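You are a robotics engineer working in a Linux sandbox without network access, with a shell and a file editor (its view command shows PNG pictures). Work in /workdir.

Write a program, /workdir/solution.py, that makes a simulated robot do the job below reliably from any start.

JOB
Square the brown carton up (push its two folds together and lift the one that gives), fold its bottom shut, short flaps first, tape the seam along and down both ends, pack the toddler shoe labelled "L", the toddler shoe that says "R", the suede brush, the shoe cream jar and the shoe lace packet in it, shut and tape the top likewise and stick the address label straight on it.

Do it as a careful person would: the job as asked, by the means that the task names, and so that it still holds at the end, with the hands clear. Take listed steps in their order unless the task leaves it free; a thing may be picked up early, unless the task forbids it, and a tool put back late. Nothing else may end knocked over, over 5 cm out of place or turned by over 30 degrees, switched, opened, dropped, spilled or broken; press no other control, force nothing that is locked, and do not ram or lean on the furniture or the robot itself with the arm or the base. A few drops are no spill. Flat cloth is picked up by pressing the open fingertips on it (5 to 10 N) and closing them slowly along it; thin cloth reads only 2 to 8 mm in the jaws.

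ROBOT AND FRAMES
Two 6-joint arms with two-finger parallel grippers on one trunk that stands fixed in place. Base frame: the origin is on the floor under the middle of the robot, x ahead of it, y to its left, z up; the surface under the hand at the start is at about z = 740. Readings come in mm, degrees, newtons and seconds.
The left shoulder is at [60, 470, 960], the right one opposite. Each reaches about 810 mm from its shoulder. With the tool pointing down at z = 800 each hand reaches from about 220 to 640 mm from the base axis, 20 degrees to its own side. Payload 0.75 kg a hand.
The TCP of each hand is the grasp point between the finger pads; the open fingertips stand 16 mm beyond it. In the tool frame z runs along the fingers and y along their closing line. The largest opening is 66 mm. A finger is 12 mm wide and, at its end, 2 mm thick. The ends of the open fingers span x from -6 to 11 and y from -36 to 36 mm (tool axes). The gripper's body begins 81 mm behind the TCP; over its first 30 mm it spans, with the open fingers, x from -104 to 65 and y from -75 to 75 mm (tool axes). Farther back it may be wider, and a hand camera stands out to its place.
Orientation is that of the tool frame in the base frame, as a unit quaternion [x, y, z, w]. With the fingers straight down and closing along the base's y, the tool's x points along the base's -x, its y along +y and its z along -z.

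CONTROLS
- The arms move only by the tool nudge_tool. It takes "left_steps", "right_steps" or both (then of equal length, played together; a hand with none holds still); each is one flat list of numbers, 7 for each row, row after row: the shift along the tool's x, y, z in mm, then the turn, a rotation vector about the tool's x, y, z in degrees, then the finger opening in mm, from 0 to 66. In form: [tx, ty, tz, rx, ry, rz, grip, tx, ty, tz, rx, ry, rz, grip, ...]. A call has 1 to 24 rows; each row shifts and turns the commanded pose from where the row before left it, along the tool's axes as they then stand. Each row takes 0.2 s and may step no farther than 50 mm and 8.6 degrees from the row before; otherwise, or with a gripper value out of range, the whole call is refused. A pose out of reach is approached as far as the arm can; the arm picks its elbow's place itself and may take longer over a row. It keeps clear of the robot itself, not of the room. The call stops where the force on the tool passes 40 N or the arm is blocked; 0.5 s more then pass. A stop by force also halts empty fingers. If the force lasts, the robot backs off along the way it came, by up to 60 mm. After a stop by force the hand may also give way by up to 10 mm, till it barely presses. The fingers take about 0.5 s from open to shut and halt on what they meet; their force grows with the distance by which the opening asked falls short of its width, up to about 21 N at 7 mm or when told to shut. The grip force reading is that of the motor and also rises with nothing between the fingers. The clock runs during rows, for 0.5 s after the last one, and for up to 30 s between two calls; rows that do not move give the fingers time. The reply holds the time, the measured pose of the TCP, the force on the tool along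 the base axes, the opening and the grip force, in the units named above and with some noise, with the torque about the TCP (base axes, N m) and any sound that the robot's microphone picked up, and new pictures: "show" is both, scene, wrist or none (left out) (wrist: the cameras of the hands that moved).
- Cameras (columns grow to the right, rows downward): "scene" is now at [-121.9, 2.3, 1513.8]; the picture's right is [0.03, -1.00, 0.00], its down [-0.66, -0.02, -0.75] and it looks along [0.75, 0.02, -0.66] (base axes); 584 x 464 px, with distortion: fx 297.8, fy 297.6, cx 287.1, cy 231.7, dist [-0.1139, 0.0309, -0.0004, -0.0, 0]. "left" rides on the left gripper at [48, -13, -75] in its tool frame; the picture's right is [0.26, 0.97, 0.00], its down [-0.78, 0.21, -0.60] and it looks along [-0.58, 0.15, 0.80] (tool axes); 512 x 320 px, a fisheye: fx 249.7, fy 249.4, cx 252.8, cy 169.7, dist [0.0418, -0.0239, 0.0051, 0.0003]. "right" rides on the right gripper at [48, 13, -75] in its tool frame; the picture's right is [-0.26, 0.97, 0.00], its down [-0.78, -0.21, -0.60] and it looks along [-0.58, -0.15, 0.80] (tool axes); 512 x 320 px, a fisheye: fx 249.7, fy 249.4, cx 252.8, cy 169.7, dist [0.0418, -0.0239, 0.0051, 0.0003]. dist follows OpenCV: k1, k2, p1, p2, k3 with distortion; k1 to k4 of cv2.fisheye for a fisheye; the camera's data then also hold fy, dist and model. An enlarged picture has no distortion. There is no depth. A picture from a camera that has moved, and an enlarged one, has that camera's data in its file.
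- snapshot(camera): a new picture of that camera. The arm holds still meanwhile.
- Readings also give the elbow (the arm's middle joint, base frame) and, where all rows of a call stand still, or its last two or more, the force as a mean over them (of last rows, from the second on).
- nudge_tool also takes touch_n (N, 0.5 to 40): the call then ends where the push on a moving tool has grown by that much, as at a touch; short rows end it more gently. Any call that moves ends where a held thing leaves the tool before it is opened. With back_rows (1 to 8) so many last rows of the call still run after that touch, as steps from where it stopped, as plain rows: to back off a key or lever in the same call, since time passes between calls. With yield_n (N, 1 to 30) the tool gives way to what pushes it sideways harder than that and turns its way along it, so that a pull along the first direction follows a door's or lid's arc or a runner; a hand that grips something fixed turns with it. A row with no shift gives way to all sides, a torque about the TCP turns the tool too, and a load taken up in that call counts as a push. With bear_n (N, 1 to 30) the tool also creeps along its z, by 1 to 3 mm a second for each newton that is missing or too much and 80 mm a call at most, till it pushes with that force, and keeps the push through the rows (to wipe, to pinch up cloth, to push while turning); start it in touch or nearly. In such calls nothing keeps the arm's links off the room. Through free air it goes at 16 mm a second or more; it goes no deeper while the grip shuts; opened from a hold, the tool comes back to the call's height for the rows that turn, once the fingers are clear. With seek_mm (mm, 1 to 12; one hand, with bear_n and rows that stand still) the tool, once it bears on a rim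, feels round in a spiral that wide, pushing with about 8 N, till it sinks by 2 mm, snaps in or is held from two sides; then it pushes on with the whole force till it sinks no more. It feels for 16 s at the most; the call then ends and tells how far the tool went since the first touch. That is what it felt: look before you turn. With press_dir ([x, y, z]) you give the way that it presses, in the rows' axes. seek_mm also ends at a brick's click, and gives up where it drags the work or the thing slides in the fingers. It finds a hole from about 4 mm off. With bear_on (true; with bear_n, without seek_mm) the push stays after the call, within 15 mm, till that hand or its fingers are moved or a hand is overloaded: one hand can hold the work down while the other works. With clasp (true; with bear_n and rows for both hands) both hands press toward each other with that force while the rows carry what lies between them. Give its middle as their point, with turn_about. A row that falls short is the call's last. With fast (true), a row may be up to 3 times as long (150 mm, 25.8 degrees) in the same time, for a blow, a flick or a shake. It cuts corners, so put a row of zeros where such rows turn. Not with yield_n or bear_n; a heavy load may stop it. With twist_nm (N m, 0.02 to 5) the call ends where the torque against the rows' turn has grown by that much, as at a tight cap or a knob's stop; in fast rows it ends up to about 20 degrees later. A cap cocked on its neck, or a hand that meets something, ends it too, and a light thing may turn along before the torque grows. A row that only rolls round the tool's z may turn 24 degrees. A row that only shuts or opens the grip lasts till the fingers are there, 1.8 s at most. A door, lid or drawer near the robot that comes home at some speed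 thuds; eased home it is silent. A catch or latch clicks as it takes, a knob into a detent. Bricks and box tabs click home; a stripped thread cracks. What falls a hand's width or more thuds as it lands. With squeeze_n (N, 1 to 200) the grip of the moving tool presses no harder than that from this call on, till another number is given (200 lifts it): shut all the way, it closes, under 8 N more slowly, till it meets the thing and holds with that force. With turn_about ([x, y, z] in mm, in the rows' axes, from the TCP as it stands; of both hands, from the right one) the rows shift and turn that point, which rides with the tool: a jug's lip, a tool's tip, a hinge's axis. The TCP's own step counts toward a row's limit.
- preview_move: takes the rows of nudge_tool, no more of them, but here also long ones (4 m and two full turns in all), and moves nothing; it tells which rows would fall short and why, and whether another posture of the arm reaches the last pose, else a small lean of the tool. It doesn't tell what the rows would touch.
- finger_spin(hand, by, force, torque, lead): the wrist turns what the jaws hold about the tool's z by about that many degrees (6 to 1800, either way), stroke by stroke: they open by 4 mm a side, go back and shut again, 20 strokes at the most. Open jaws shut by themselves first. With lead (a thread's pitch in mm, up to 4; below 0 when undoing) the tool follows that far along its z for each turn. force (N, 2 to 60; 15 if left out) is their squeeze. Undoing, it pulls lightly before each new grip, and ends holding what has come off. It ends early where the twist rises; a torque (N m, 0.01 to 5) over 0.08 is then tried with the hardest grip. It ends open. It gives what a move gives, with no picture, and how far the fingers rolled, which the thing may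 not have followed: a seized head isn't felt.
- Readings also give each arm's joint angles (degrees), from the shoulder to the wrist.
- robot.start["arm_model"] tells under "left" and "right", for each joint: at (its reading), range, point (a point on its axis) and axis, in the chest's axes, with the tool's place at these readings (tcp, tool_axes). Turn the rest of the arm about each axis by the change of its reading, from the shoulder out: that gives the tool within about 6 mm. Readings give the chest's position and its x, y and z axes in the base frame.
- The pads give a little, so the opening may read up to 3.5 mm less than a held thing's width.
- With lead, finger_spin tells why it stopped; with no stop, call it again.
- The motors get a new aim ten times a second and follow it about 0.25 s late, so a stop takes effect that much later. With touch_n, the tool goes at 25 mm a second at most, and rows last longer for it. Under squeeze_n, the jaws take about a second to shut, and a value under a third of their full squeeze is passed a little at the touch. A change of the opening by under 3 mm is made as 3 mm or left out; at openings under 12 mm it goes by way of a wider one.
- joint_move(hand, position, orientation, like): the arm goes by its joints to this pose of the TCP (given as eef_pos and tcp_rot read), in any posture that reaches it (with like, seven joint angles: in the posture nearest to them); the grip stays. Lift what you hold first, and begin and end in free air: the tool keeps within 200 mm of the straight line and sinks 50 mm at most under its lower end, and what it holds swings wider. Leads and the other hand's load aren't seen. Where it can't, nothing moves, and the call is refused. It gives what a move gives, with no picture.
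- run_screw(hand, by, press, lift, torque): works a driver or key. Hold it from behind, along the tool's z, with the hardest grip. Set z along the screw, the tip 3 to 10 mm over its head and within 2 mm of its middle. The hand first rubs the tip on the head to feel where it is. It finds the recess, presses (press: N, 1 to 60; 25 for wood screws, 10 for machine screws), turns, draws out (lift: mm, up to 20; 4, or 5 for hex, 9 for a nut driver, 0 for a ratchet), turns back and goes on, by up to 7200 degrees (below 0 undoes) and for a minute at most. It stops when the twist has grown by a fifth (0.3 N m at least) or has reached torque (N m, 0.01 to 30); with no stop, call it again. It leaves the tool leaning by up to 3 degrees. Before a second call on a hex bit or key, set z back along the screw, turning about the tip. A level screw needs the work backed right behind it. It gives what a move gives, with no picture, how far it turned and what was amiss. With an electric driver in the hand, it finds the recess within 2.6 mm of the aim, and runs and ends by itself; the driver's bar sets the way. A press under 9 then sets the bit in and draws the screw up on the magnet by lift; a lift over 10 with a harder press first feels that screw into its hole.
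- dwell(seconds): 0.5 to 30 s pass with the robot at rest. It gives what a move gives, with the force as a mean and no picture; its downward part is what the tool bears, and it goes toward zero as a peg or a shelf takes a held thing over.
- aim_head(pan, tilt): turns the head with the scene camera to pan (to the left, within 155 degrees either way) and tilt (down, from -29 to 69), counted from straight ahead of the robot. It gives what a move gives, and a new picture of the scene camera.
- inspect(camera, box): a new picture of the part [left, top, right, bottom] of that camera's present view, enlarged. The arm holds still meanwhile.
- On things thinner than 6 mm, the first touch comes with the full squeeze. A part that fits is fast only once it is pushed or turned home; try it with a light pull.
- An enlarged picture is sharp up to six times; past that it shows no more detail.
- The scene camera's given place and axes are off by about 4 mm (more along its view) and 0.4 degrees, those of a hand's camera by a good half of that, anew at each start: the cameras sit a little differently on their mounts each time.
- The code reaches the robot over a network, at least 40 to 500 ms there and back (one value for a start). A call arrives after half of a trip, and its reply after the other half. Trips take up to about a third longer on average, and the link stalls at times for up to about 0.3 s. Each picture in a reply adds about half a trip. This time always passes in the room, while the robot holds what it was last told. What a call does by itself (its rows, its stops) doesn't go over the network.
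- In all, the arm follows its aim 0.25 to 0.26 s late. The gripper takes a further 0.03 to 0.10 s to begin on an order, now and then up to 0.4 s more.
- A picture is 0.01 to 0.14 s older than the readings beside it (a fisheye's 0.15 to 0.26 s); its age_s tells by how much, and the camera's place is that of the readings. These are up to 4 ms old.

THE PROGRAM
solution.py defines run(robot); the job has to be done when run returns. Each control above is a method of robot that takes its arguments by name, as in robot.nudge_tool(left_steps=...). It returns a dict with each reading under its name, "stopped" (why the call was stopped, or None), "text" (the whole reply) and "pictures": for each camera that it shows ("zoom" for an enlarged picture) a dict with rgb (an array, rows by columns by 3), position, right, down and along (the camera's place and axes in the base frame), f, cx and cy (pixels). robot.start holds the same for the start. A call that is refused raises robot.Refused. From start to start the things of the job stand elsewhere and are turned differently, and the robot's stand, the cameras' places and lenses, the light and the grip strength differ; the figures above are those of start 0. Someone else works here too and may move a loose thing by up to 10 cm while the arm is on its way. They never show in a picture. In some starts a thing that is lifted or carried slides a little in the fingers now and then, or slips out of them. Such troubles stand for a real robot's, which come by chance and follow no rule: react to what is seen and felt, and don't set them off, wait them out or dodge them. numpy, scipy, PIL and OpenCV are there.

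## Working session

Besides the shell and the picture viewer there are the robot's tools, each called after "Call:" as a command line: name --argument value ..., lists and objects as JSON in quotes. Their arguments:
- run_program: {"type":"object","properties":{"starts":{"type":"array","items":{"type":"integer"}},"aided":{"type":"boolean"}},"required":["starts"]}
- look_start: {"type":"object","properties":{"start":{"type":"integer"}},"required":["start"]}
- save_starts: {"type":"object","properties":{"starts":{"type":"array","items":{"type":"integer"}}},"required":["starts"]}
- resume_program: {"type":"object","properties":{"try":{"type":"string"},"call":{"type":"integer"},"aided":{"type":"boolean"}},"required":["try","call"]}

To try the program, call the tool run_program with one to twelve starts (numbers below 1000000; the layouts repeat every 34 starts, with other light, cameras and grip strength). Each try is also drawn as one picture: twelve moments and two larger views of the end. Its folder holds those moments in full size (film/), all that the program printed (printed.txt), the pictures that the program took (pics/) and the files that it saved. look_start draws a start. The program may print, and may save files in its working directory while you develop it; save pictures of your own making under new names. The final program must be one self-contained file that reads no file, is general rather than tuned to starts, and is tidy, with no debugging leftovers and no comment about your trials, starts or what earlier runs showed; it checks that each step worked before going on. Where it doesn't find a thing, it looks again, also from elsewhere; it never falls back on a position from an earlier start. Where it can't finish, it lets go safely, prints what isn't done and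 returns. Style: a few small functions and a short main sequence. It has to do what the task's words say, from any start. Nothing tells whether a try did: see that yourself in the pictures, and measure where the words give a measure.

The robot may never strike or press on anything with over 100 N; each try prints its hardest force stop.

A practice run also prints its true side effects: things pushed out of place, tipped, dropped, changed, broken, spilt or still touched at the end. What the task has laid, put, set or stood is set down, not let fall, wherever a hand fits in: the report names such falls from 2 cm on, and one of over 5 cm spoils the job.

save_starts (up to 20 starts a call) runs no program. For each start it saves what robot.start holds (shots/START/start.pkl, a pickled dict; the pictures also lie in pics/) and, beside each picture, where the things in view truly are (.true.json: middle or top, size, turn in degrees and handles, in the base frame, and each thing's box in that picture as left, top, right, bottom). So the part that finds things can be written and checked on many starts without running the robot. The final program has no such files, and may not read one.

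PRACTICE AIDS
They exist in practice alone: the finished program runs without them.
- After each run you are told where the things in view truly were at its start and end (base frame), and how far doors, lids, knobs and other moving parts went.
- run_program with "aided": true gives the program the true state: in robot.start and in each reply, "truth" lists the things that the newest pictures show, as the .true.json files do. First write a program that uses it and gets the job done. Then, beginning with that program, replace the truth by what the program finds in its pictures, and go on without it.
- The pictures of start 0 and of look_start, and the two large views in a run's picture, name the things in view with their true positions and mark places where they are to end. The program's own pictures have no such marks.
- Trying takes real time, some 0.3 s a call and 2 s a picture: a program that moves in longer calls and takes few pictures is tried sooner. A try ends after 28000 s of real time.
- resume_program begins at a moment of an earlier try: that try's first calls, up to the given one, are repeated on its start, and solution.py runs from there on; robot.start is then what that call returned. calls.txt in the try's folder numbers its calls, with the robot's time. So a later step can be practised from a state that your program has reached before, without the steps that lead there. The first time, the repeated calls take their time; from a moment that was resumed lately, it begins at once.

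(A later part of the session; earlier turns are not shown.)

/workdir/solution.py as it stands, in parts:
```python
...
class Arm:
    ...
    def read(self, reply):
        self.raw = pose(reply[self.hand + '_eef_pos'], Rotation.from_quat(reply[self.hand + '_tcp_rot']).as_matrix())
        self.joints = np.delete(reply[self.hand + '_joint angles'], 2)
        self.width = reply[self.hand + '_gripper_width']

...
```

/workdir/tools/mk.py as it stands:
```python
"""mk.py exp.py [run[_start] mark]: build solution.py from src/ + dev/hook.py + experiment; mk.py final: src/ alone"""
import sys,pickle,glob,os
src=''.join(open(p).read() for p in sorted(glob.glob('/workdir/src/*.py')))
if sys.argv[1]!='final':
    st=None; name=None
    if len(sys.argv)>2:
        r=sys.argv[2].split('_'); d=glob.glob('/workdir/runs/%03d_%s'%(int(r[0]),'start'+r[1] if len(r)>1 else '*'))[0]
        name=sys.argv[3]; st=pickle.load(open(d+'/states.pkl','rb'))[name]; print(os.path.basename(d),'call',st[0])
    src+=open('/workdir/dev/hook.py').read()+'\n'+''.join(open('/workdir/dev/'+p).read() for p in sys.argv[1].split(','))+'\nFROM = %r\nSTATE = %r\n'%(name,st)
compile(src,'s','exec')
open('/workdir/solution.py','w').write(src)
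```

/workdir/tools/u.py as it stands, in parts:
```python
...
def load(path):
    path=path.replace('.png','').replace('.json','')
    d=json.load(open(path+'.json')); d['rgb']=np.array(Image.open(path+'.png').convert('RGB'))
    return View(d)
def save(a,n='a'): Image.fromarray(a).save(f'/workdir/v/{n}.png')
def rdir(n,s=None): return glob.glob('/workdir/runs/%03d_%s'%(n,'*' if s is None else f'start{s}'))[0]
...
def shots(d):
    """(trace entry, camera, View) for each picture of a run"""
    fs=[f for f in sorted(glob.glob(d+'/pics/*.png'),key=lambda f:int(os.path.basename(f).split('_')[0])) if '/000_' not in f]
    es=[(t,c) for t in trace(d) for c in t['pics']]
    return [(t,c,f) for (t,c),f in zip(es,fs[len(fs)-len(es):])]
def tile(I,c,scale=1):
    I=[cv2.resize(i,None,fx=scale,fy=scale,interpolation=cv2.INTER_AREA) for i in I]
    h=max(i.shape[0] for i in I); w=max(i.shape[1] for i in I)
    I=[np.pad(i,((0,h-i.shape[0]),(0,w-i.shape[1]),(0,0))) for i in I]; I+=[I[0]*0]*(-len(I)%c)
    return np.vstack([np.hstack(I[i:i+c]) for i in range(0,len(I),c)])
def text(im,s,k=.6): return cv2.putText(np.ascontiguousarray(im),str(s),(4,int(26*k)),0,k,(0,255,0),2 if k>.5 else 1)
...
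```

Call:
run_program --starts '[6,8,10,12,17,19,21,27,28,29,31,32]' --aided true

```text
start 6: the program ran to its end; ended at 64 s after 50 calls; force stops 0; side effects: none; picture: runs/066_start6/film.png
truly, at the start (base frame, mm): brown carton middle [395.0, 34.0, 742.0], turned -105.0 degrees; toddler shoe middle [336.0, 232.0, 762.0], turned -6.0 degrees; brown carton inside top [352.0, 46.0, 828.0], turned -105.0 degrees; toddler shoe middle [511.0, 263.0, 762.0], turned 8.0 degrees; suede brush middle [564.0, 72.0, 754.0], turned 70.0 degrees; shoe cream jar middle [409.0, 382.0, 759.0], turned -106.0 degrees; shoe lace packet middle [690.0, 264.0, 751.0], turned 150.0 degrees; address label middle [557.0, -560.0, 815.0], turned -104.0 degrees; brown carton back bottom flap middle [261.0, -106.0, 752.0], turned to 0.0 degrees (shut 90.0, open 0.0); brown carton left bottom flap middle [317.0, 91.0, 749.0], turned to 0.0 degrees (shut 90.0, open 0.0); brown carton left wall middle [404.0, 68.0, 749.0], turned to 2.0 degrees (shut 90.0, open 0.0); brown carton back wall middle [352.0, -130.0, 752.0], turned to 178.0 degrees (shut 90.0, open 0.0); brown carton front bottom flap middle [304.0, 58.0, 742.0], turned to 0.0 degrees (shut 90.0, open 0.0); brown carton left top flap middle [491.0, 45.0, 749.0], turned to 0.0 degrees (shut 90.0, open 0.0); brown carton back top flap middle [442.0, -154.0, 752.0], turned to 0.0 degrees (shut 90.0, open 0.0); brown carton front top flap middle [486.0, 11.0, 742.0], turned to 0.0 degrees (shut 90.0, open 0.0)
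truly, at the end (base frame, mm): toddler shoe middle [336.0, 232.0, 762.0], turned -6.0 degrees; brown carton inside top [352.0, 46.0, 828.0], turned -105.0 degrees; toddler shoe middle [511.0, 263.0, 762.0], turned 8.0 degrees; suede brush middle [564.0, 72.0, 754.0], turned 70.0 degrees; shoe cream jar middle [409.0, 382.0, 759.0], turned -106.0 degrees; shoe lace packet middle [690.0, 264.0, 751.0], turned 150.0 degrees; address label middle [557.0, -560.0, 815.0], turned -104.0 degrees; red tape gun middle [443.0, -360.0, 769.0], turned 16.0 degrees; fan grille middle [398.0, 708.0, 752.0], turned -90.0 degrees; timer knob middle [483.0, 658.0, 750.0], turned -140.0 degrees; label feeder middle [582.0, -567.0, 777.0], turned -104.0 degrees; shoe nozzle middle [534.0, 731.0, 789.0], turned -82.0 degrees
truly, parts that move: brown carton back bottom flap turns from 90 (shut) to 0 (open) degrees: 0 at the start, 0 to 0 on the way, 0 at the end; brown carton left bottom flap turns from 90 (shut) to 0 (open) degrees: 0 at the start, 0 to 0 on the way, 0 at the end; brown carton left wall turns from 90 (shut) to 0 (open) degrees: 2 at the start, 2 to 2 on the way, 2 at the end; brown carton back wall turns from 90 (shut) to 0 (open) degrees: 178 at the start, 178 to 178 on the way, 178 at the end; brown carton front bottom flap turns from 90 (shut) to 0 (open) degrees: 0 at the start, 0 to 0 on the way, 0 at the end; brown carton left top flap turns from 90 (shut) to 0 (open) degrees: 0 at the start, 0 to 0 on the way, 0 at the end; brown carton back top flap turns from 90 (shut) to 0 (open) degrees: 0 at the start, 0 to 0 on the way, 0 at the end; brown carton front top flap turns from 90 (shut) to 0 (open) degrees: 0 at the start, 0 to 0 on the way, 0 at the end

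start 8: the program ran to its end; ended at 52 s after 43 calls; force stops 0; side effects: none; picture: runs/066_start8/film.png
truly, at the start (base frame, mm): brown carton middle [491.0, 150.0, 742.0], turned -90.0 degrees; toddler shoe middle [421.0, 435.0, 762.0], turned 0.0 degrees; brown carton inside top [446.0, 150.0, 828.0], turned -90.0 degrees; toddler shoe middle [421.0, 345.0, 762.0], turned 0.0 degrees; suede brush middle [459.0, 537.0, 754.0], turned -103.0 degrees; shoe cream jar middle [709.0, 463.0, 759.0], turned 49.0 degrees; shoe lace packet middle [643.0, 372.0, 751.0], turned 168.0 degrees; address label middle [561.0, -400.0, 815.0], turned -90.0 degrees; brown carton back bottom flap middle [397.0, -20.0, 752.0], turned to 0.0 degrees (shut 90.0, open 0.0); brown carton back wall middle [491.0, -20.0, 752.0], turned to 178.0 degrees (shut 90.0, open 0.0); brown carton front bottom flap middle [397.0, 150.0, 742.0], turned to 0.0 degrees (shut 90.0, open 0.0); brown carton left bottom flap middle [401.0, 185.0, 749.0], turned to 0.0 degrees (shut 90.0, open 0.0); brown carton back top flap middle [585.0, -20.0, 752.0], turned to 0.0 degrees (shut 90.0, open 0.0); brown carton left wall middle [491.0, 185.0, 749.0], turned to 2.0 degrees (shut 90.0, open 0.0); red tape gun middle [505.0, -248.0, 769.0], turned 5.0 degrees; brown carton front top flap middle [585.0, 150.0, 742.0], turned to 0.0 degrees (shut 90.0, open 0.0)
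truly, at the end (base frame, mm): brown carton middle [491.0, 150.0, 742.0], turned -90.0 degrees; toddler shoe middle [421.0, 435.0, 762.0], turned 0.0 degrees; brown carton inside top [446.0, 150.0, 828.0], turned -90.0 degrees; toddler shoe middle [421.0, 345.0, 762.0], turned 0.0 degrees; suede brush middle [459.0, 537.0, 754.0], turned -103.0 degrees; shoe cream jar middle [709.0, 463.0, 759.0], turned 49.0 degrees; shoe lace packet middle [643.0, 372.0, 751.0], turned 168.0 degrees; address label middle [561.0, -400.0, 815.0], turned -90.0 degrees; label feeder middle [587.0, -400.0, 777.0], turned -90.0 degrees
truly, parts that move: brown carton back bottom flap turns from 90 (shut) to 0 (open) degrees: 0 at the start, 0 to 0 on the way, 0 at the end; brown carton back wall turns from 90 (shut) to 0 (open) degrees: 178 at the start, 178 to 178 on the way, 178 at the end; brown carton front bottom flap turns from 90 (shut) to 0 (open) degrees: 0 at the start, 0 to 0 on the way, 0 at the end; brown carton left bottom flap turns from 90 (shut) to 0 (open) degrees: 0 at the start, 0 to 0 on the way, 0 at the end; brown carton back top flap turns from 90 (shut) to 0 (open) degrees: 0 at the start, 0 to 0 on the way, 0 at the end; brown carton left wall turns from 90 (shut) to 0 (open) degrees: 2 at the start, 2 to 2 on the way, 2 at the end; brown carton front top flap turns from 90 (shut) to 0 (open) degrees: 0 at the start, 0 to 0 on the way, 0 at the end; brown carton left top flap turns from 90 (shut) to 0 (open) degrees: 0 at the start, 0 to 0 on the way, 0 at the end

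start 10: the program ran to its end; ended at 64 s after 47 calls; force stops 0; side effects: none; picture: runs/066_start10/film.png
truly, at the start (base frame, mm): brown carton middle [441.0, 0.0, 742.0], turned -90.0 degrees; toddler shoe middle [371.0, 285.0, 762.0], turned 0.0 degrees; brown carton inside top [396.0, 0.0, 828.0], turned -90.0 degrees; toddler shoe middle [371.0, 195.0, 762.0], turned 0.0 degrees; suede brush middle [623.0, 100.0, 754.0], turned 63.0 degrees; shoe cream jar middle [675.0, 202.0, 759.0], turned -39.0 degrees; shoe lace packet middle [554.0, 365.0, 751.0], turned -57.0 degrees; address label middle [511.0, -550.0, 815.0], turned -90.0 degrees; brown carton left bottom flap middle [351.0, 35.0, 749.0], turned to 0.0 degrees (shut 90.0, open 0.0); brown carton left wall middle [441.0, 35.0, 749.0], turned to 2.0 degrees (shut 90.0, open 0.0); brown carton front bottom flap middle [347.0, 0.0, 742.0], turned to 0.0 degrees (shut 90.0, open 0.0); brown carton back bottom flap middle [347.0, -170.0, 752.0], turned to 0.0 degrees (shut 90.0, open 0.0); brown carton left top flap middle [531.0, 35.0, 749.0], turned to 0.0 degrees (shut 90.0, open 0.0); brown carton back wall middle [441.0, -170.0, 752.0], turned to 178.0 degrees (shut 90.0, open 0.0); brown carton front top flap middle [535.0, 0.0, 742.0], turned to 0.0 degrees (shut 90.0, open 0.0); brown carton back top flap middle [535.0, -170.0, 752.0], turned to 0.0 degrees (shut 90.0, open 0.0)
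truly, at the end (base frame, mm): brown carton middle [441.0, 0.0, 742.0], turned -90.0 degrees; toddler shoe middle [371.0, 285.0, 762.0], turned 0.0 degrees; brown carton inside top [396.0, 0.0, 828.0], turned -90.0 degrees; toddler shoe middle [371.0, 195.0, 762.0], turned 0.0 degrees; suede brush middle [623.0, 100.0, 754.0], turned 63.0 degrees; shoe cream jar middle [675.0, 202.0, 759.0], turned -39.0 degrees; shoe lace packet middle [554.0, 365.0, 751.0], turned -57.0 degrees; address label middle [511.0, -550.0, 815.0], turned -90.0 degrees; red tape gun middle [455.0, -398.0, 769.0], turned 5.0 degrees; label feeder middle [537.0, -550.0, 777.0], turned -90.0 degrees; fan grille middle [448.0, 708.0, 752.0], turned -90.0 degrees; brown carton right bottom flap middle [351.0, -205.0, 745.0], turned to -0.0 degrees (shut 90.0, open 0.0); timer knob middle [533.0, 658.0, 750.0], turned -140.0 degrees
truly, parts that move: brown carton left bottom flap turns from 90 (shut) to 0 (open) degrees: 0 at the start, 0 to 0 on the way, 0 at the end; brown carton left wall turns from 90 (shut) to 0 (open) degrees: 2 at the start, 2 to 2 on the way, 2 at the end; brown carton front bottom flap turns from 90 (shut) to 0 (open) degrees: 0 at the start, 0 to 0 on the way, 0 at the end; brown carton back bottom flap turns from 90 (shut) to 0 (open) degrees: 0 at the start, 0 to 0 on the way, 0 at the end; brown carton left top flap turns from 90 (shut) to 0 (open) degrees: 0 at the start, 0 to 0 on the way, 0 at the end; brown carton back wall turns from 90 (shut) to 0 (open) degrees: 178 at the start, 178 to 178 on the way, 178 at the end; brown carton front top flap turns from 90 (shut) to 0 (open) degrees: 0 at the start, 0 to 0 on the way, 0 at the end; brown carton back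 top flap turns from 90 (shut) to 0 (open) degrees: 0 at the start, 0 to 0 on the way, 0 at the end

start 12: the program ran to its end; ended at 65 s after 47 calls; force stops 0; side effects: none; picture: runs/066_start12/film.png
truly, at the start (base frame, mm): brown carton middle [441.0, 100.0, 742.0], turned -90.0 degrees; toddler shoe middle [371.0, 385.0, 762.0], turned 0.0 degrees; brown carton inside top [396.0, 100.0, 828.0], turned -90.0 degrees; toddler shoe middle [669.0, 396.0, 762.0], turned -71.0 degrees; suede brush middle [504.0, 267.0, 754.0], turned -34.0 degrees; shoe cream jar middle [558.0, 453.0, 759.0], turned -73.0 degrees; shoe lace packet middle [606.0, 263.0, 751.0], turned -88.0 degrees; address label middle [511.0, -450.0, 815.0], turned -90.0 degrees; brown carton back bottom flap middle [347.0, -70.0, 752.0], turned to 0.0 degrees (shut 90.0, open 0.0); brown carton back wall middle [441.0, -70.0, 752.0], turned to 178.0 degrees (shut 90.0, open 0.0); brown carton front bottom flap middle [347.0, 100.0, 742.0], turned to 0.0 degrees (shut 90.0, open 0.0); brown carton back top flap middle [535.0, -70.0, 752.0], turned to 0.0 degrees (shut 90.0, open 0.0); brown carton left bottom flap middle [351.0, 135.0, 749.0], turned to 0.0 degrees (shut 90.0, open 0.0); brown carton left wall middle [441.0, 135.0, 749.0], turned to 2.0 degrees (shut 90.0, open 0.0); red tape gun middle [455.0, -298.0, 769.0], turned 5.0 degrees; brown carton front top flap middle [535.0, 100.0, 742.0], turned to 0.0 degrees (shut 90.0, open 0.0)
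truly, at the end (base frame, mm): brown carton middle [441.0, 100.0, 742.0], turned -90.0 degrees; toddler shoe middle [371.0, 385.0, 762.0], turned 0.0 degrees; brown carton inside top [396.0, 100.0, 828.0], turned -90.0 degrees; toddler shoe middle [669.0, 396.0, 762.0], turned -71.0 degrees; suede brush middle [504.0, 267.0, 754.0], turned -34.0 degrees; shoe cream jar middle [558.0, 453.0, 759.0], turned -73.0 degrees; shoe lace packet middle [606.0, 263.0, 751.0], turned -88.0 degrees; address label middle [511.0, -450.0, 815.0], turned -90.0 degrees; label feeder middle [537.0, -450.0, 777.0], turned -90.0 degrees; red tape gun middle [455.0, -298.0, 769.0], turned 5.0 degrees
truly, parts that move: brown carton back bottom flap turns from 90 (shut) to 0 (open) degrees: 0 at the start, 0 to 0 on the way, 0 at the end; brown carton back wall turns from 90 (shut) to 0 (open) degrees: 178 at the start, 178 to 178 on the way, 178 at the end; brown carton front bottom flap turns from 90 (shut) to 0 (open) degrees: 0 at the start, 0 to 0 on the way, 0 at the end; brown carton back top flap turns from 90 (shut) to 0 (open) degrees: 0 at the start, 0 to 0 on the way, 0 at the end; brown carton left bottom flap turns from 90 (shut) to 0 (open) degrees: 0 at the start, 0 to 0 on the way, 0 at the end; brown carton left wall turns from 90 (shut) to 0 (open) degrees: 2 at the start, 2 to 2 on the way, 2 at the end; brown carton front top flap turns from 90 (shut) to 0 (open) degrees: 0 at the start, 0 to 0 on the way, 0 at the end; brown carton left top flap turns from 90 (shut) to 0 (open) degrees: 0 at the start, 0 to 0 on the way, 0 at the end

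start 17: the program ran to its end; ended at 57 s after 42 calls; force stops 0; side effects: none; picture: runs/066_start17/film.png
truly, at the start (base frame, mm): brown carton middle [487.0, 167.0, 742.0], turned -83.0 degrees; toddler shoe middle [471.0, 487.0, 762.0], turned -13.0 degrees; brown carton inside top [442.0, 162.0, 828.0], turned -83.0 degrees; toddler shoe middle [789.0, 499.0, 762.0], turned -165.0 degrees; suede brush middle [712.0, 225.0, 754.0], turned -114.0 degrees; shoe cream jar middle [647.0, 489.0, 759.0], turned 27.0 degrees; shoe lace packet middle [510.0, 348.0, 751.0], turned -4.0 degrees; address label middle [565.0, -377.0, 815.0], turned -82.0 degrees; brown carton back bottom flap middle [415.0, -13.0, 752.0], turned to 0.0 degrees (shut 90.0, open 0.0); brown carton back wall middle [508.0, -1.0, 752.0], turned to 178.0 degrees (shut 90.0, open 0.0); brown carton front bottom flap middle [393.0, 155.0, 742.0], turned to 0.0 degrees (shut 90.0, open 0.0); brown carton left bottom flap middle [393.0, 191.0, 749.0], turned to 0.0 degrees (shut 90.0, open 0.0); brown carton back top flap middle [601.0, 11.0, 752.0], turned to 0.0 degrees (shut 90.0, open 0.0); brown carton left wall middle [482.0, 202.0, 749.0], turned to 2.0 degrees (shut 90.0, open 0.0); red tape gun middle [587.0, -212.0, 769.0], turned -2.0 degrees; brown carton left top flap middle [571.0, 213.0, 749.0], turned to 0.0 degrees (shut 90.0, open 0.0)
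truly, at the end (base frame, mm): brown carton middle [487.0, 167.0, 742.0], turned -83.0 degrees; toddler shoe middle [471.0, 487.0, 762.0], turned -13.0 degrees; brown carton inside top [442.0, 162.0, 828.0], turned -83.0 degrees; toddler shoe middle [789.0, 499.0, 762.0], turned -165.0 degrees; suede brush middle [712.0, 225.0, 754.0], turned -114.0 degrees; shoe cream jar middle [647.0, 489.0, 759.0], turned 27.0 degrees; shoe lace packet middle [510.0, 348.0, 751.0], turned -4.0 degrees; address label middle [565.0, -377.0, 815.0], turned -82.0 degrees; label feeder middle [591.0, -373.0, 777.0], turned -82.0 degrees
truly, parts that move: brown carton back bottom flap turns from 90 (shut) to 0 (open) degrees: 0 at the start, 0 to 0 on the way, 0 at the end; brown carton back wall turns from 90 (shut) to 0 (open) degrees: 178 at the start, 178 to 178 on the way, 178 at the end; brown carton front bottom flap turns from 90 (shut) to 0 (open) degrees: 0 at the start, 0 to 0 on the way, 0 at the end; brown carton left bottom flap turns from 90 (shut) to 0 (open) degrees: 0 at the start, 0 to 0 on the way, 0 at the end; brown carton back top flap turns from 90 (shut) to 0 (open) degrees: 0 at the start, 0 to 0 on the way, 0 at the end; brown carton left wall turns from 90 (shut) to 0 (open) degrees: 2 at the start, 2 to 2 on the way, 2 at the end; brown carton left top flap turns from 90 (shut) to 0 (open) degrees: 0 at the start, 0 to 0 on the way, 0 at the end; brown carton front top flap turns from 90 (shut) to 0 (open) degrees: 0 at the start, 0 to 0 on the way, 0 at the end

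start 19: the program ran to its end; ended at 55 s after 47 calls; force stops 0; side effects: none; picture: runs/066_start19/film.png
truly, at the start (base frame, mm): toddler shoe middle [366.0, 306.0, 762.0], turned -3.0 degrees; brown carton inside top [386.0, -3.0, 828.0], turned -100.0 degrees; toddler shoe middle [350.0, 192.0, 762.0], turned -10.0 degrees; suede brush middle [627.0, 211.0, 754.0], turned -73.0 degrees; shoe cream jar middle [625.0, 339.0, 759.0], turned 15.0 degrees; shoe lace packet middle [547.0, 274.0, 751.0], turned -93.0 degrees; address label middle [414.0, -578.0, 815.0], turned -99.0 degrees; brown carton back bottom flap middle [308.0, -161.0, 752.0], turned to 0.0 degrees (shut 90.0, open 0.0); brown carton front bottom flap middle [338.0, 6.0, 742.0], turned to 0.0 degrees (shut 90.0, open 0.0); brown carton left bottom flap middle [348.0, 40.0, 749.0], turned to 0.0 degrees (shut 90.0, open 0.0); brown carton back wall middle [400.0, -178.0, 752.0], turned to 178.0 degrees (shut 90.0, open 0.0); brown carton left wall middle [436.0, 24.0, 749.0], turned to 2.0 degrees (shut 90.0, open 0.0); brown carton back top flap middle [493.0, -194.0, 752.0], turned to 0.0 degrees (shut 90.0, open 0.0); brown carton front top flap middle [522.0, -27.0, 742.0], turned to 0.0 degrees (shut 90.0, open 0.0); brown carton left top flap middle [525.0, 9.0, 749.0], turned to 0.0 degrees (shut 90.0, open 0.0)
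truly, at the end (base frame, mm): brown carton middle [430.0, -10.0, 742.0], turned -100.0 degrees; toddler shoe middle [366.0, 306.0, 762.0], turned -3.0 degrees; brown carton inside top [386.0, -3.0, 828.0], turned -100.0 degrees; toddler shoe middle [350.0, 192.0, 762.0], turned -10.0 degrees; suede brush middle [627.0, 211.0, 754.0], turned -73.0 degrees; shoe cream jar middle [625.0, 339.0, 759.0], turned 15.0 degrees; shoe lace packet middle [547.0, 274.0, 751.0], turned -93.0 degrees; address label middle [414.0, -578.0, 815.0], turned -99.0 degrees; label feeder middle [440.0, -583.0, 777.0], turned -99.0 degrees; red tape gun middle [431.0, -382.0, 769.0], turned 12.0 degrees; fan grille middle [448.0, 708.0, 752.0], turned -90.0 degrees; timer knob middle [533.0, 658.0, 750.0], turned -140.0 degrees; brown carton right bottom flap middle [306.0, -197.0, 745.0], turned to -0.0 degrees (shut 90.0, open 0.0); brown carton right wall middle [394.0, -213.0, 745.0], turned to 2.0 degrees (shut 90.0, open 0.0)
truly, parts that move: brown carton back bottom flap turns from 90 (shut) to 0 (open) degrees: 0 at the start, 0 to 0 on the way, 0 at the end; brown carton front bottom flap turns from 90 (shut) to 0 (open) degrees: 0 at the start, 0 to 0 on the way, 0 at the end; brown carton left bottom flap turns from 90 (shut) to 0 (open) degrees: 0 at the start, 0 to 0 on the way, 0 at the end; brown carton back wall turns from 90 (shut) to 0 (open) degrees: 178 at the start, 178 to 178 on the way, 178 at the end; brown carton left wall turns from 90 (shut) to 0 (open) degrees: 2 at the start, 2 to 2 on the way, 2 at the end; brown carton back top flap turns from 90 (shut) to 0 (open) degrees: 0 at the start, 0 to 0 on the way, 0 at the end; brown carton front top flap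 turns from 90 (shut) to 0 (open) degrees: 0 at the start, 0 to 0 on the way, 0 at the end; brown carton left top flap turns from 90 (shut) to 0 (open) degrees: 0 at the start, 0 to 0 on the way, 0 at the end

start 21: the program ran to its end; ended at 58 s after 47 calls; force stops 0; side effects: none; picture: runs/066_start21/film.png
truly, at the start (base frame, mm): brown carton middle [334.0, 26.0, 742.0], turned -93.0 degrees; toddler shoe middle [320.0, 361.0, 762.0], turned -11.0 degrees; brown carton inside top [289.0, 28.0, 828.0], turned -93.0 degrees; toddler shoe middle [432.0, 228.0, 762.0], turned -20.0 degrees; suede brush middle [583.0, 221.0, 754.0], turned 65.0 degrees; shoe cream jar middle [586.0, 415.0, 759.0], turned 91.0 degrees; shoe lace packet middle [494.0, 435.0, 751.0], turned -28.0 degrees; address label middle [435.0, -533.0, 815.0], turned -111.0 degrees; brown carton back wall middle [325.0, -144.0, 752.0], turned to 178.0 degrees (shut 90.0, open 0.0); brown carton back top flap middle [419.0, -148.0, 752.0], turned to 0.0 degrees (shut 90.0, open 0.0); brown carton left wall middle [336.0, 61.0, 749.0], turned to 2.0 degrees (shut 90.0, open 0.0); brown carton front top flap middle [428.0, 21.0, 742.0], turned to 0.0 degrees (shut 90.0, open 0.0); brown carton back bottom flap middle [232.0, -139.0, 752.0], turned to 0.0 degrees (shut 90.0, open 0.0); brown carton left top flap middle [426.0, 57.0, 749.0], turned to 0.0 degrees (shut 90.0, open 0.0); brown carton front bottom flap middle [240.0, 31.0, 742.0], turned to 0.0 degrees (shut 90.0, open 0.0); brown carton left bottom flap middle [246.0, 66.0, 749.0], turned to 0.0 degrees (shut 90.0, open 0.0)
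truly, at the end (base frame, mm): toddler shoe middle [320.0, 361.0, 762.0], turned -11.0 degrees; brown carton inside top [289.0, 28.0, 828.0], turned -93.0 degrees; toddler shoe middle [432.0, 228.0, 762.0], turned -20.0 degrees; suede brush middle [583.0, 221.0, 754.0], turned 65.0 degrees; shoe cream jar middle [586.0, 415.0, 759.0], turned 91.0 degrees; shoe lace packet middle [494.0, 435.0, 751.0], turned -28.0 degrees; address label middle [435.0, -533.0, 815.0], turned -111.0 degrees; label feeder middle [460.0, -542.0, 777.0], turned -111.0 degrees; red tape gun middle [458.0, -358.0, 769.0], turned 11.0 degrees; middle side bar middle [570.0, -728.0, 760.0], turned -90.0 degrees; top side bar middle [570.0, -788.0, 759.0], turned -90.0 degrees; middle side bar middle [570.0, -848.0, 760.0], turned 90.0 degrees; rack post middle [710.0, -743.0, 807.0], turned -90.0 degrees; brown carton right top flap middle [414.0, -183.0, 745.0], turned to -0.0 degrees (shut 90.0, open 0.0); brown carton right wall middle [324.0, -179.0, 745.0], turned to 2.0 degrees (shut 90.0, open 0.0); rack post middle [710.0, -793.0, 807.0], turned -90.0 degrees
truly, parts that move: brown carton back wall turns from 90 (shut) to 0 (open) degrees: 178 at the start, 178 to 178 on the way, 178 at the end; brown carton back top flap turns from 90 (shut) to 0 (open) degrees: 0 at the start, 0 to 0 on the way, 0 at the end; brown carton left wall turns from 90 (shut) to 0 (open) degrees: 2 at the start, 2 to 2 on the way, 2 at the end; brown carton front top flap turns from 90 (shut) to 0 (open) degrees: 0 at the start, 0 to 0 on the way, 0 at the end; brown carton back bottom flap turns from 90 (shut) to 0 (open) degrees: 0 at the start, 0 to 0 on the way, 0 at the end; brown carton left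 top flap turns from 90 (shut) to 0 (open) degrees: 0 at the start, 0 to 0 on the way, 0 at the end; brown carton front bottom flap turns from 90 (shut) to 0 (open) degrees: 0 at the start, 0 to 0 on the way, 0 at the end; brown carton left bottom flap turns from 90 (shut) to 0 (open) degrees: 0 at the start, 0 to 0 on the way, 0 at the end

start 27: the program ran to its end; ended at 81 s after 50 calls; force stops 0; side effects: none; picture: runs/066_start27/film.png
truly, at the start (base frame, mm): brown carton middle [290.0, 147.0, 742.0], turned -79.0 degrees; toddler shoe middle [334.0, 442.0, 762.0], turned 8.0 degrees; brown carton inside top [246.0, 138.0, 828.0], turned -79.0 degrees; toddler shoe middle [390.0, 352.0, 762.0], turned 10.0 degrees; suede brush middle [433.0, 541.0, 754.0], turned -50.0 degrees; shoe cream jar middle [569.0, 262.0, 759.0], turned 17.0 degrees; shoe lace packet middle [618.0, 419.0, 751.0], turned 128.0 degrees; address label middle [556.0, -433.0, 815.0], turned -81.0 degrees; brown carton back wall middle [323.0, -20.0, 752.0], turned to 178.0 degrees (shut 90.0, open 0.0); brown carton back top flap middle [415.0, -2.0, 752.0], turned to 0.0 degrees (shut 90.0, open 0.0); brown carton back bottom flap middle [231.0, -38.0, 752.0], turned to 0.0 degrees (shut 90.0, open 0.0); brown carton front top flap middle [382.0, 165.0, 742.0], turned to 0.0 degrees (shut 90.0, open 0.0); brown carton left wall middle [283.0, 181.0, 749.0], turned to 2.0 degrees (shut 90.0, open 0.0); brown carton left top flap middle [371.0, 199.0, 749.0], turned to 0.0 degrees (shut 90.0, open 0.0); brown carton front bottom flap middle [198.0, 129.0, 742.0], turned to 0.0 degrees (shut 90.0, open 0.0); red tape gun middle [418.0, -230.0, 769.0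], turned 12.0 degrees
truly, at the end (base frame, mm): toddler shoe middle [334.0, 442.0, 762.0], turned 8.0 degrees; brown carton inside top [246.0, 138.0, 828.0], turned -79.0 degrees; toddler shoe middle [444.0, 360.0, 762.0], turned 7.0 degrees; suede brush middle [433.0, 541.0, 754.0], turned -50.0 degrees; shoe cream jar middle [569.0, 262.0, 759.0], turned 17.0 degrees; shoe lace packet middle [618.0, 419.0, 751.0], turned 128.0 degrees; address label middle [556.0, -433.0, 815.0], turned -81.0 degrees; label feeder middle [582.0, -430.0, 777.0], turned -81.0 degrees; red tape gun middle [418.0, -230.0, 769.0], turned 12.0 degrees; middle side bar middle [570.0, -628.0, 760.0], turned -90.0 degrees; brown carton left top flap middle [371.0, 199.0, 749.0], turned to 0.0 degrees (shut 90.0, open 0.0)
truly, parts that move: brown carton back wall turns from 90 (shut) to 0 (open) degrees: 178 at the start, 178 to 178 on the way, 178 at the end; brown carton back top flap turns from 90 (shut) to 0 (open) degrees: 0 at the start, 0 to 0 on the way, 0 at the end; brown carton back bottom flap turns from 90 (shut) to 0 (open) degrees: 0 at the start, 0 to 0 on the way, 0 at the end; brown carton front top flap turns from 90 (shut) to 0 (open) degrees: 0 at the start, 0 to 0 on the way, 0 at the end; brown carton left wall turns from 90 (shut) to 0 (open) degrees: 2 at the start, 2 to 2 on the way, 2 at the end; brown carton left top flap turns from 90 (shut) to 0 (open) degrees: 0 at the start, 0 to 0 on the way, 0 at the end; brown carton front bottom flap turns from 90 (shut) to 0 (open) degrees: 0 at the start, 0 to 0 on the way, 0 at the end; brown carton left bottom flap turns from 90 (shut) to 0 (open) degrees: 0 at the start, 0 to 0 on the way, 0 at the end

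start 28: the program ran to its end; ended at 50 s after 39 calls; force stops 0; side effects: none; picture: runs/066_start28/film.png
truly, at the start (base frame, mm): toddler shoe middle [440.0, 502.0, 762.0], turned -11.0 degrees; brown carton inside top [427.0, 228.0, 828.0], turned -98.0 degrees; toddler shoe middle [339.0, 399.0, 762.0], turned 8.0 degrees; suede brush middle [439.0, 605.0, 754.0], turned 167.0 degrees; shoe cream jar middle [321.0, 572.0, 759.0], turned -20.0 degrees; shoe lace packet middle [555.0, 435.0, 751.0], turned 75.0 degrees; address label middle [524.0, -363.0, 815.0], turned -122.0 degrees; brown carton back bottom flap middle [355.0, 66.0, 752.0], turned to 0.0 degrees (shut 90.0, open 0.0); brown carton back wall middle [448.0, 53.0, 752.0], turned to 178.0 degrees (shut 90.0, open 0.0); brown carton left bottom flap middle [386.0, 268.0, 749.0], turned to 0.0 degrees (shut 90.0, open 0.0); brown carton front bottom flap middle [378.0, 234.0, 742.0], turned to 0.0 degrees (shut 90.0, open 0.0); brown carton left wall middle [476.0, 256.0, 749.0], turned to 2.0 degrees (shut 90.0, open 0.0); brown carton back top flap middle [541.0, 40.0, 752.0], turned to 0.0 degrees (shut 90.0, open 0.0); red tape gun middle [474.0, -173.0, 769.0], turned -8.0 degrees; brown carton left top flap middle [565.0, 244.0, 749.0], turned to 0.0 degrees (shut 90.0, open 0.0); brown carton front top flap middle [564.0, 209.0, 742.0], turned to 0.0 degrees (shut 90.0, open 0.0)
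truly, at the end (base frame, mm): brown carton middle [471.0, 221.0, 742.0], turned -98.0 degrees; toddler shoe middle [440.0, 502.0, 762.0], turned -11.0 degrees; brown carton inside top [427.0, 228.0, 828.0], turned -98.0 degrees; toddler shoe middle [339.0, 399.0, 762.0], turned 8.0 degrees; suede brush middle [439.0, 605.0, 754.0], turned 167.0 degrees; shoe cream jar middle [321.0, 572.0, 759.0], turned -20.0 degrees; shoe lace packet middle [555.0, 435.0, 751.0], turned 75.0 degrees; address label middle [524.0, -363.0, 815.0], turned -122.0 degrees; brown carton left bottom flap middle [386.0, 268.0, 749.0], turned to 0.0 degrees (shut 90.0, open 0.0); label feeder middle [546.0, -376.0, 777.0], turned -122.0 degrees; brown carton front bottom flap middle [378.0, 234.0, 742.0], turned to 0.0 degrees (shut 90.0, open 0.0); brown carton left wall middle [476.0, 256.0, 749.0], turned to 2.0 degrees (shut 90.0, open 0.0)
truly, parts that move: brown carton back bottom flap turns from 90 (shut) to 0 (open) degrees: 0 at the start, 0 to 0 on the way, 0 at the end; brown carton back wall turns from 90 (shut) to 0 (open) degrees: 178 at the start, 178 to 178 on the way, 178 at the end; brown carton left bottom flap turns from 90 (shut) to 0 (open) degrees: 0 at the start, 0 to 0 on the way, 0 at the end; brown carton front bottom flap turns from 90 (shut) to 0 (open) degrees: 0 at the start, 0 to 0 on the way, 0 at the end; brown carton left wall turns from 90 (shut) to 0 (open) degrees: 2 at the start, 2 to 2 on the way, 2 at the end; brown carton back top flap turns from 90 (shut) to 0 (open) degrees: 0 at the start, 0 to 0 on the way, 0 at the end; brown carton left top flap turns from 90 (shut) to 0 (open) degrees: 0 at the start, 0 to 0 on the way, 0 at the end; brown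 carton front top flap turns from 90 (shut) to 0 (open) degrees: 0 at the start, 0 to 0 on the way, 0 at the end

start 29: the program ran to its end; ended at 56 s after 43 calls; force stops 0; side effects: none; picture: runs/066_start29/film.png
truly, at the start (base frame, mm): toddler shoe middle [348.0, 482.0, 762.0], turned -11.0 degrees; brown carton inside top [380.0, 196.0, 828.0], turned -85.0 degrees; toddler shoe middle [586.0, 264.0, 762.0], turned 94.0 degrees; suede brush middle [485.0, 428.0, 754.0], turned 140.0 degrees; shoe cream jar middle [406.0, 583.0, 759.0], turned 140.0 degrees; shoe lace packet middle [600.0, 451.0, 751.0], turned 154.0 degrees; address label middle [394.0, -378.0, 815.0], turned -116.0 degrees; brown carton back bottom flap middle [347.0, 23.0, 752.0], turned to 0.0 degrees (shut 90.0, open 0.0); brown carton back wall middle [440.0, 31.0, 752.0], turned to 178.0 degrees (shut 90.0, open 0.0); brown carton front bottom flap middle [331.0, 192.0, 742.0], turned to 0.0 degrees (shut 90.0, open 0.0); brown carton left bottom flap middle [332.0, 227.0, 749.0], turned to 0.0 degrees (shut 90.0, open 0.0); brown carton back top flap middle [534.0, 40.0, 752.0], turned to 0.0 degrees (shut 90.0, open 0.0); brown carton left wall middle [421.0, 235.0, 749.0], turned to 2.0 degrees (shut 90.0, open 0.0); red tape gun middle [456.0, -154.0, 769.0], turned -1.0 degrees; brown carton left top flap middle [511.0, 244.0, 749.0], turned to 0.0 degrees (shut 90.0, open 0.0); brown carton front top flap middle [518.0, 209.0, 742.0], turned to 0.0 degrees (shut 90.0, open 0.0)
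truly, at the end (base frame, mm): brown carton middle [425.0, 200.0, 742.0], turned -85.0 degrees; toddler shoe middle [348.0, 482.0, 762.0], turned -11.0 degrees; brown carton inside top [380.0, 196.0, 828.0], turned -85.0 degrees; toddler shoe middle [586.0, 264.0, 762.0], turned 94.0 degrees; suede brush middle [485.0, 428.0, 754.0], turned 140.0 degrees; shoe cream jar middle [406.0, 583.0, 759.0], turned 140.0 degrees; shoe lace packet middle [600.0, 451.0, 751.0], turned 154.0 degrees; address label middle [394.0, -378.0, 815.0], turned -116.0 degrees; label feeder middle [418.0, -389.0, 777.0], turned -116.0 degrees; brown carton left bottom flap middle [332.0, 227.0, 749.0], turned to 0.0 degrees (shut 90.0, open 0.0); middle side bar middle [570.0, -578.0, 760.0], turned -90.0 degrees; brown carton left wall middle [421.0, 235.0, 749.0], turned to 2.0 degrees (shut 90.0, open 0.0); top side bar middle [570.0, -638.0, 759.0], turned -90.0 degrees; brown carton front bottom flap middle [331.0, 192.0, 742.0], turned to 0.0 degrees (shut 90.0, open 0.0)
truly, parts that move: brown carton back bottom flap turns from 90 (shut) to 0 (open) degrees: 0 at the start, 0 to 0 on the way, 0 at the end; brown carton back wall turns from 90 (shut) to 0 (open) degrees: 178 at the start, 178 to 178 on the way, 178 at the end; brown carton front bottom flap turns from 90 (shut) to 0 (open) degrees: 0 at the start, 0 to 0 on the way, 0 at the end; brown carton left bottom flap turns from 90 (shut) to 0 (open) degrees: 0 at the start, 0 to 0 on the way, 0 at the end; brown carton back top flap turns from 90 (shut) to 0 (open) degrees: 0 at the start, 0 to 0 on the way, 0 at the end; brown carton left wall turns from 90 (shut) to 0 (open) degrees: 2 at the start, 2 to 2 on the way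, 2 at the end; brown carton left top flap turns from 90 (shut) to 0 (open) degrees: 0 at the start, 0 to 0 on the way, 0 at the end; brown carton front top flap turns from 90 (shut) to 0 (open) degrees: 0 at the start, 0 to 0 on the way, 0 at the end

start 31: the program ran to its end; ended at 62 s after 46 calls; force stops 0; side effects: none; picture: runs/066_start31/film.png
truly, at the start (base frame, mm): brown carton middle [349.0, 162.0, 742.0], turned -75.0 degrees; toddler shoe middle [356.0, 356.0, 762.0], turned 7.0 degrees; brown carton inside top [306.0, 151.0, 828.0], turned -75.0 degrees; toddler shoe middle [528.0, 272.0, 762.0], turned 4.0 degrees; suede brush middle [695.0, 306.0, 754.0], turned 32.0 degrees; shoe cream jar middle [345.0, 466.0, 759.0], turned -153.0 degrees; shoe lace packet middle [527.0, 447.0, 751.0], turned 57.0 degrees; address label middle [613.0, -485.0, 815.0], turned -57.0 degrees; brown carton back wall middle [393.0, -2.0, 752.0], turned to 178.0 degrees (shut 90.0, open 0.0); brown carton back bottom flap middle [303.0, -26.0, 752.0], turned to 0.0 degrees (shut 90.0, open 0.0); brown carton back top flap middle [484.0, 23.0, 752.0], turned to 0.0 degrees (shut 90.0, open 0.0); brown carton front bottom flap middle [259.0, 138.0, 742.0], turned to 0.0 degrees (shut 90.0, open 0.0); brown carton left wall middle [340.0, 196.0, 749.0], turned to 2.0 degrees (shut 90.0, open 0.0); brown carton left bottom flap middle [254.0, 173.0, 749.0], turned to 0.0 degrees (shut 90.0, open 0.0); brown carton front top flap middle [440.0, 187.0, 742.0], turned to 0.0 degrees (shut 90.0, open 0.0); brown carton left top flap middle [427.0, 220.0, 749.0], turned to 0.0 degrees (shut 90.0, open 0.0)
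truly, at the end (base frame, mm): toddler shoe middle [356.0, 356.0, 762.0], turned 7.0 degrees; brown carton inside top [306.0, 151.0, 828.0], turned -75.0 degrees; toddler shoe middle [528.0, 272.0, 762.0], turned 4.0 degrees; suede brush middle [695.0, 306.0, 754.0], turned 32.0 degrees; shoe cream jar middle [345.0, 466.0, 759.0], turned -153.0 degrees; shoe lace packet middle [527.0, 447.0, 751.0], turned 57.0 degrees; address label middle [613.0, -485.0, 815.0], turned -57.0 degrees; label feeder middle [635.0, -471.0, 777.0], turned -57.0 degrees; middle side bar middle [620.0, -678.0, 760.0], turned -90.0 degrees; top side bar middle [620.0, -738.0, 759.0], turned -90.0 degrees; rack post middle [760.0, -693.0, 807.0], turned -90.0 degrees; red tape gun middle [427.0, -278.0, 769.0], turned 6.0 degrees; rack post middle [810.0, -693.0, 807.0], turned -90.0 degrees; rack post middle [760.0, -743.0, 807.0], turned -90.0 degrees; middle side bar middle [620.0, -798.0, 760.0], turned 90.0 degrees; rack post middle [810.0, -743.0, 807.0], turned -90.0 degrees
truly, parts that move: brown carton back wall turns from 90 (shut) to 0 (open) degrees: 178 at the start, 178 to 178 on the way, 178 at the end; brown carton back bottom flap turns from 90 (shut) to 0 (open) degrees: 0 at the start, 0 to 0 on the way, 0 at the end; brown carton back top flap turns from 90 (shut) to 0 (open) degrees: 0 at the start, 0 to 0 on the way, 0 at the end; brown carton front bottom flap turns from 90 (shut) to 0 (open) degrees: 0 at the start, 0 to 0 on the way, 0 at the end; brown carton left wall turns from 90 (shut) to 0 (open) degrees: 2 at the start, 2 to 2 on the way, 2 at the end; brown carton left bottom flap turns from 90 (shut) to 0 (open) degrees: 0 at the start, 0 to 0 on the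 way, 0 at the end; brown carton front top flap turns from 90 (shut) to 0 (open) degrees: 0 at the start, 0 to 0 on the way, 0 at the end; brown carton left top flap turns from 90 (shut) to 0 (open) degrees: 0 at the start, 0 to 0 on the way, 0 at the end

start 32: the program ran to its end; ended at 64 s after 47 calls; force stops 0; side effects: none; picture: runs/066_start32/film.png
truly, at the start (base frame, mm): brown carton middle [412.0, 116.0, 742.0], turned -66.0 degrees; toddler shoe middle [350.0, 399.0, 762.0], turned 28.0 degrees; brown carton inside top [372.0, 98.0, 828.0], turned -66.0 degrees; toddler shoe middle [371.0, 295.0, 762.0], turned 0.0 degrees; suede brush middle [608.0, 399.0, 754.0], turned -96.0 degrees; shoe cream jar middle [527.0, 351.0, 759.0], turned -49.0 degrees; shoe lace packet middle [486.0, 472.0, 751.0], turned 38.0 degrees; address label middle [496.0, -479.0, 815.0], turned -86.0 degrees; brown carton back bottom flap middle [395.0, -77.0, 752.0], turned to 0.0 degrees (shut 90.0, open 0.0); brown carton front bottom flap middle [327.0, 78.0, 742.0], turned to 0.0 degrees (shut 90.0, open 0.0); brown carton left bottom flap middle [316.0, 112.0, 749.0], turned to 0.0 degrees (shut 90.0, open 0.0); brown carton back wall middle [481.0, -39.0, 752.0], turned to 178.0 degrees (shut 90.0, open 0.0); brown carton left wall middle [398.0, 148.0, 749.0], turned to 2.0 degrees (shut 90.0, open 0.0); brown carton back top flap middle [567.0, -1.0, 752.0], turned to 0.0 degrees (shut 90.0, open 0.0); brown carton front top flap middle [498.0, 154.0, 742.0], turned to 0.0 degrees (shut 90.0, open 0.0); brown carton left top flap middle [481.0, 185.0, 749.0], turned to 0.0 degrees (shut 90.0, open 0.0)
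truly, at the end (base frame, mm): brown carton middle [412.0, 116.0, 742.0], turned -66.0 degrees; toddler shoe middle [350.0, 399.0, 762.0], turned 28.0 degrees; brown carton inside top [372.0, 98.0, 828.0], turned -66.0 degrees; toddler shoe middle [371.0, 295.0, 762.0], turned 0.0 degrees; suede brush middle [608.0, 399.0, 754.0], turned -96.0 degrees; shoe cream jar middle [527.0, 351.0, 759.0], turned -49.0 degrees; shoe lace packet middle [486.0, 472.0, 751.0], turned 38.0 degrees; address label middle [496.0, -479.0, 815.0], turned -86.0 degrees; label feeder middle [522.0, -477.0, 777.0], turned -86.0 degrees; red tape gun middle [468.0, -286.0, 769.0], turned 13.0 degrees
truly, parts that move: brown carton back bottom flap turns from 90 (shut) to 0 (open) degrees: 0 at the start, 0 to 0 on the way, 0 at the end; brown carton front bottom flap turns from 90 (shut) to 0 (open) degrees: 0 at the start, 0 to 0 on the way, 0 at the end; brown carton left bottom flap turns from 90 (shut) to 0 (open) degrees: 0 at the start, 0 to 0 on the way, 0 at the end; brown carton back wall turns from 90 (shut) to 0 (open) degrees: 178 at the start, 178 to 178 on the way, 178 at the end; brown carton left wall turns from 90 (shut) to 0 (open) degrees: 2 at the start, 2 to 2 on the way, 2 at the end; brown carton back top flap turns from 90 (shut) to 0 (open) degrees: 0 at the start, 0 to 0 on the way, 0 at the end; brown carton front top flap turns from 90 (shut) to 0 (open) degrees: 0 at the start, 0 to 0 on the way, 0 at the end; brown carton left top flap turns from 90 (shut) to 0 (open) degrees: 0 at the start, 0 to 0 on the way, 0 at the end
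```

```bash
cd /workdir
grep -h -i "trouble\|FAIL\|REFUSED\|STOP\|==" runs/066_*/log.txt | cut -c1-160; ls -l --time-style=full-iso runs/066_*/solution.py | awk '{print $7}' | cut -c1-8 | tr '\n' ' '; python3 - <<'E'
exec(open('/workdir/tools/u.py').read())
S=shots(rdir(66,29))
print([(t['n'],c,os.path.basename(f)) for t,c,f in S][:6], load(S[1][2]).rgb.shape)
save(tile([text(load(f).rgb,t['n']) for t,c,f in S],4,.55))
E
```

```text
== end call 47 t 64.2 real 64 cpu 1
== end call 47 t 64.5 real 60 cpu 1
trouble a place is out of reach of the right arm
trouble a place is out of reach of the right arm
== end call 42 t 57.2 real 53 cpu 1
== end call 47 t 55.0 real 58 cpu 1
FAIL Trouble('a place is out of reach of the right arm') [('dev_main', 583), ('go', 385), ('swing', 367), ('lead', 249), ('solve', 244)]
== end call 47 t 57.8 real 58 cpu 1
== end call 50 t 81.0 real 77 cpu 1
trouble a place is out of reach of the right arm
trouble a place is out of reach of the right arm
trouble a place is out of reach of the right arm
== end call 39 t 50.1 real 48 cpu 1
trouble a place is out of reach of the right arm
== end call 43 t 55.5 real 60 cpu 1
FAIL Trouble('a place is out of reach of the right arm') [('dev_main', 583), ('go', 385), ('swing', 367), ('lead', 249), ('solve', 244)]
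== end call 46 t 62.2 real 60 cpu 1
== end call 47 t 64.1 real 58 cpu 1
== end call 50 t 64.1 real 70 cpu 1
trouble a place is out of reach of the right arm
== end call 43 t 51.6 real 56 cpu 1
01:18:49 01:19:59 01:18:53 01:18:50 01:18:52 01:19:26 01:20:02 01:19:28 01:20:02 01:20:00 01:19:28 01:19:25 [(3, 'scene', '003_scene.png'), (4, 'zoom', '004_zoom.png'), (5, 'zoom', '005_zoom.png'), (6, 'zoom', '006_zoom.png'), (8, 'left', '008_left.png'), (10, 'left', '011_left.png')] (462, 584, 3)
```

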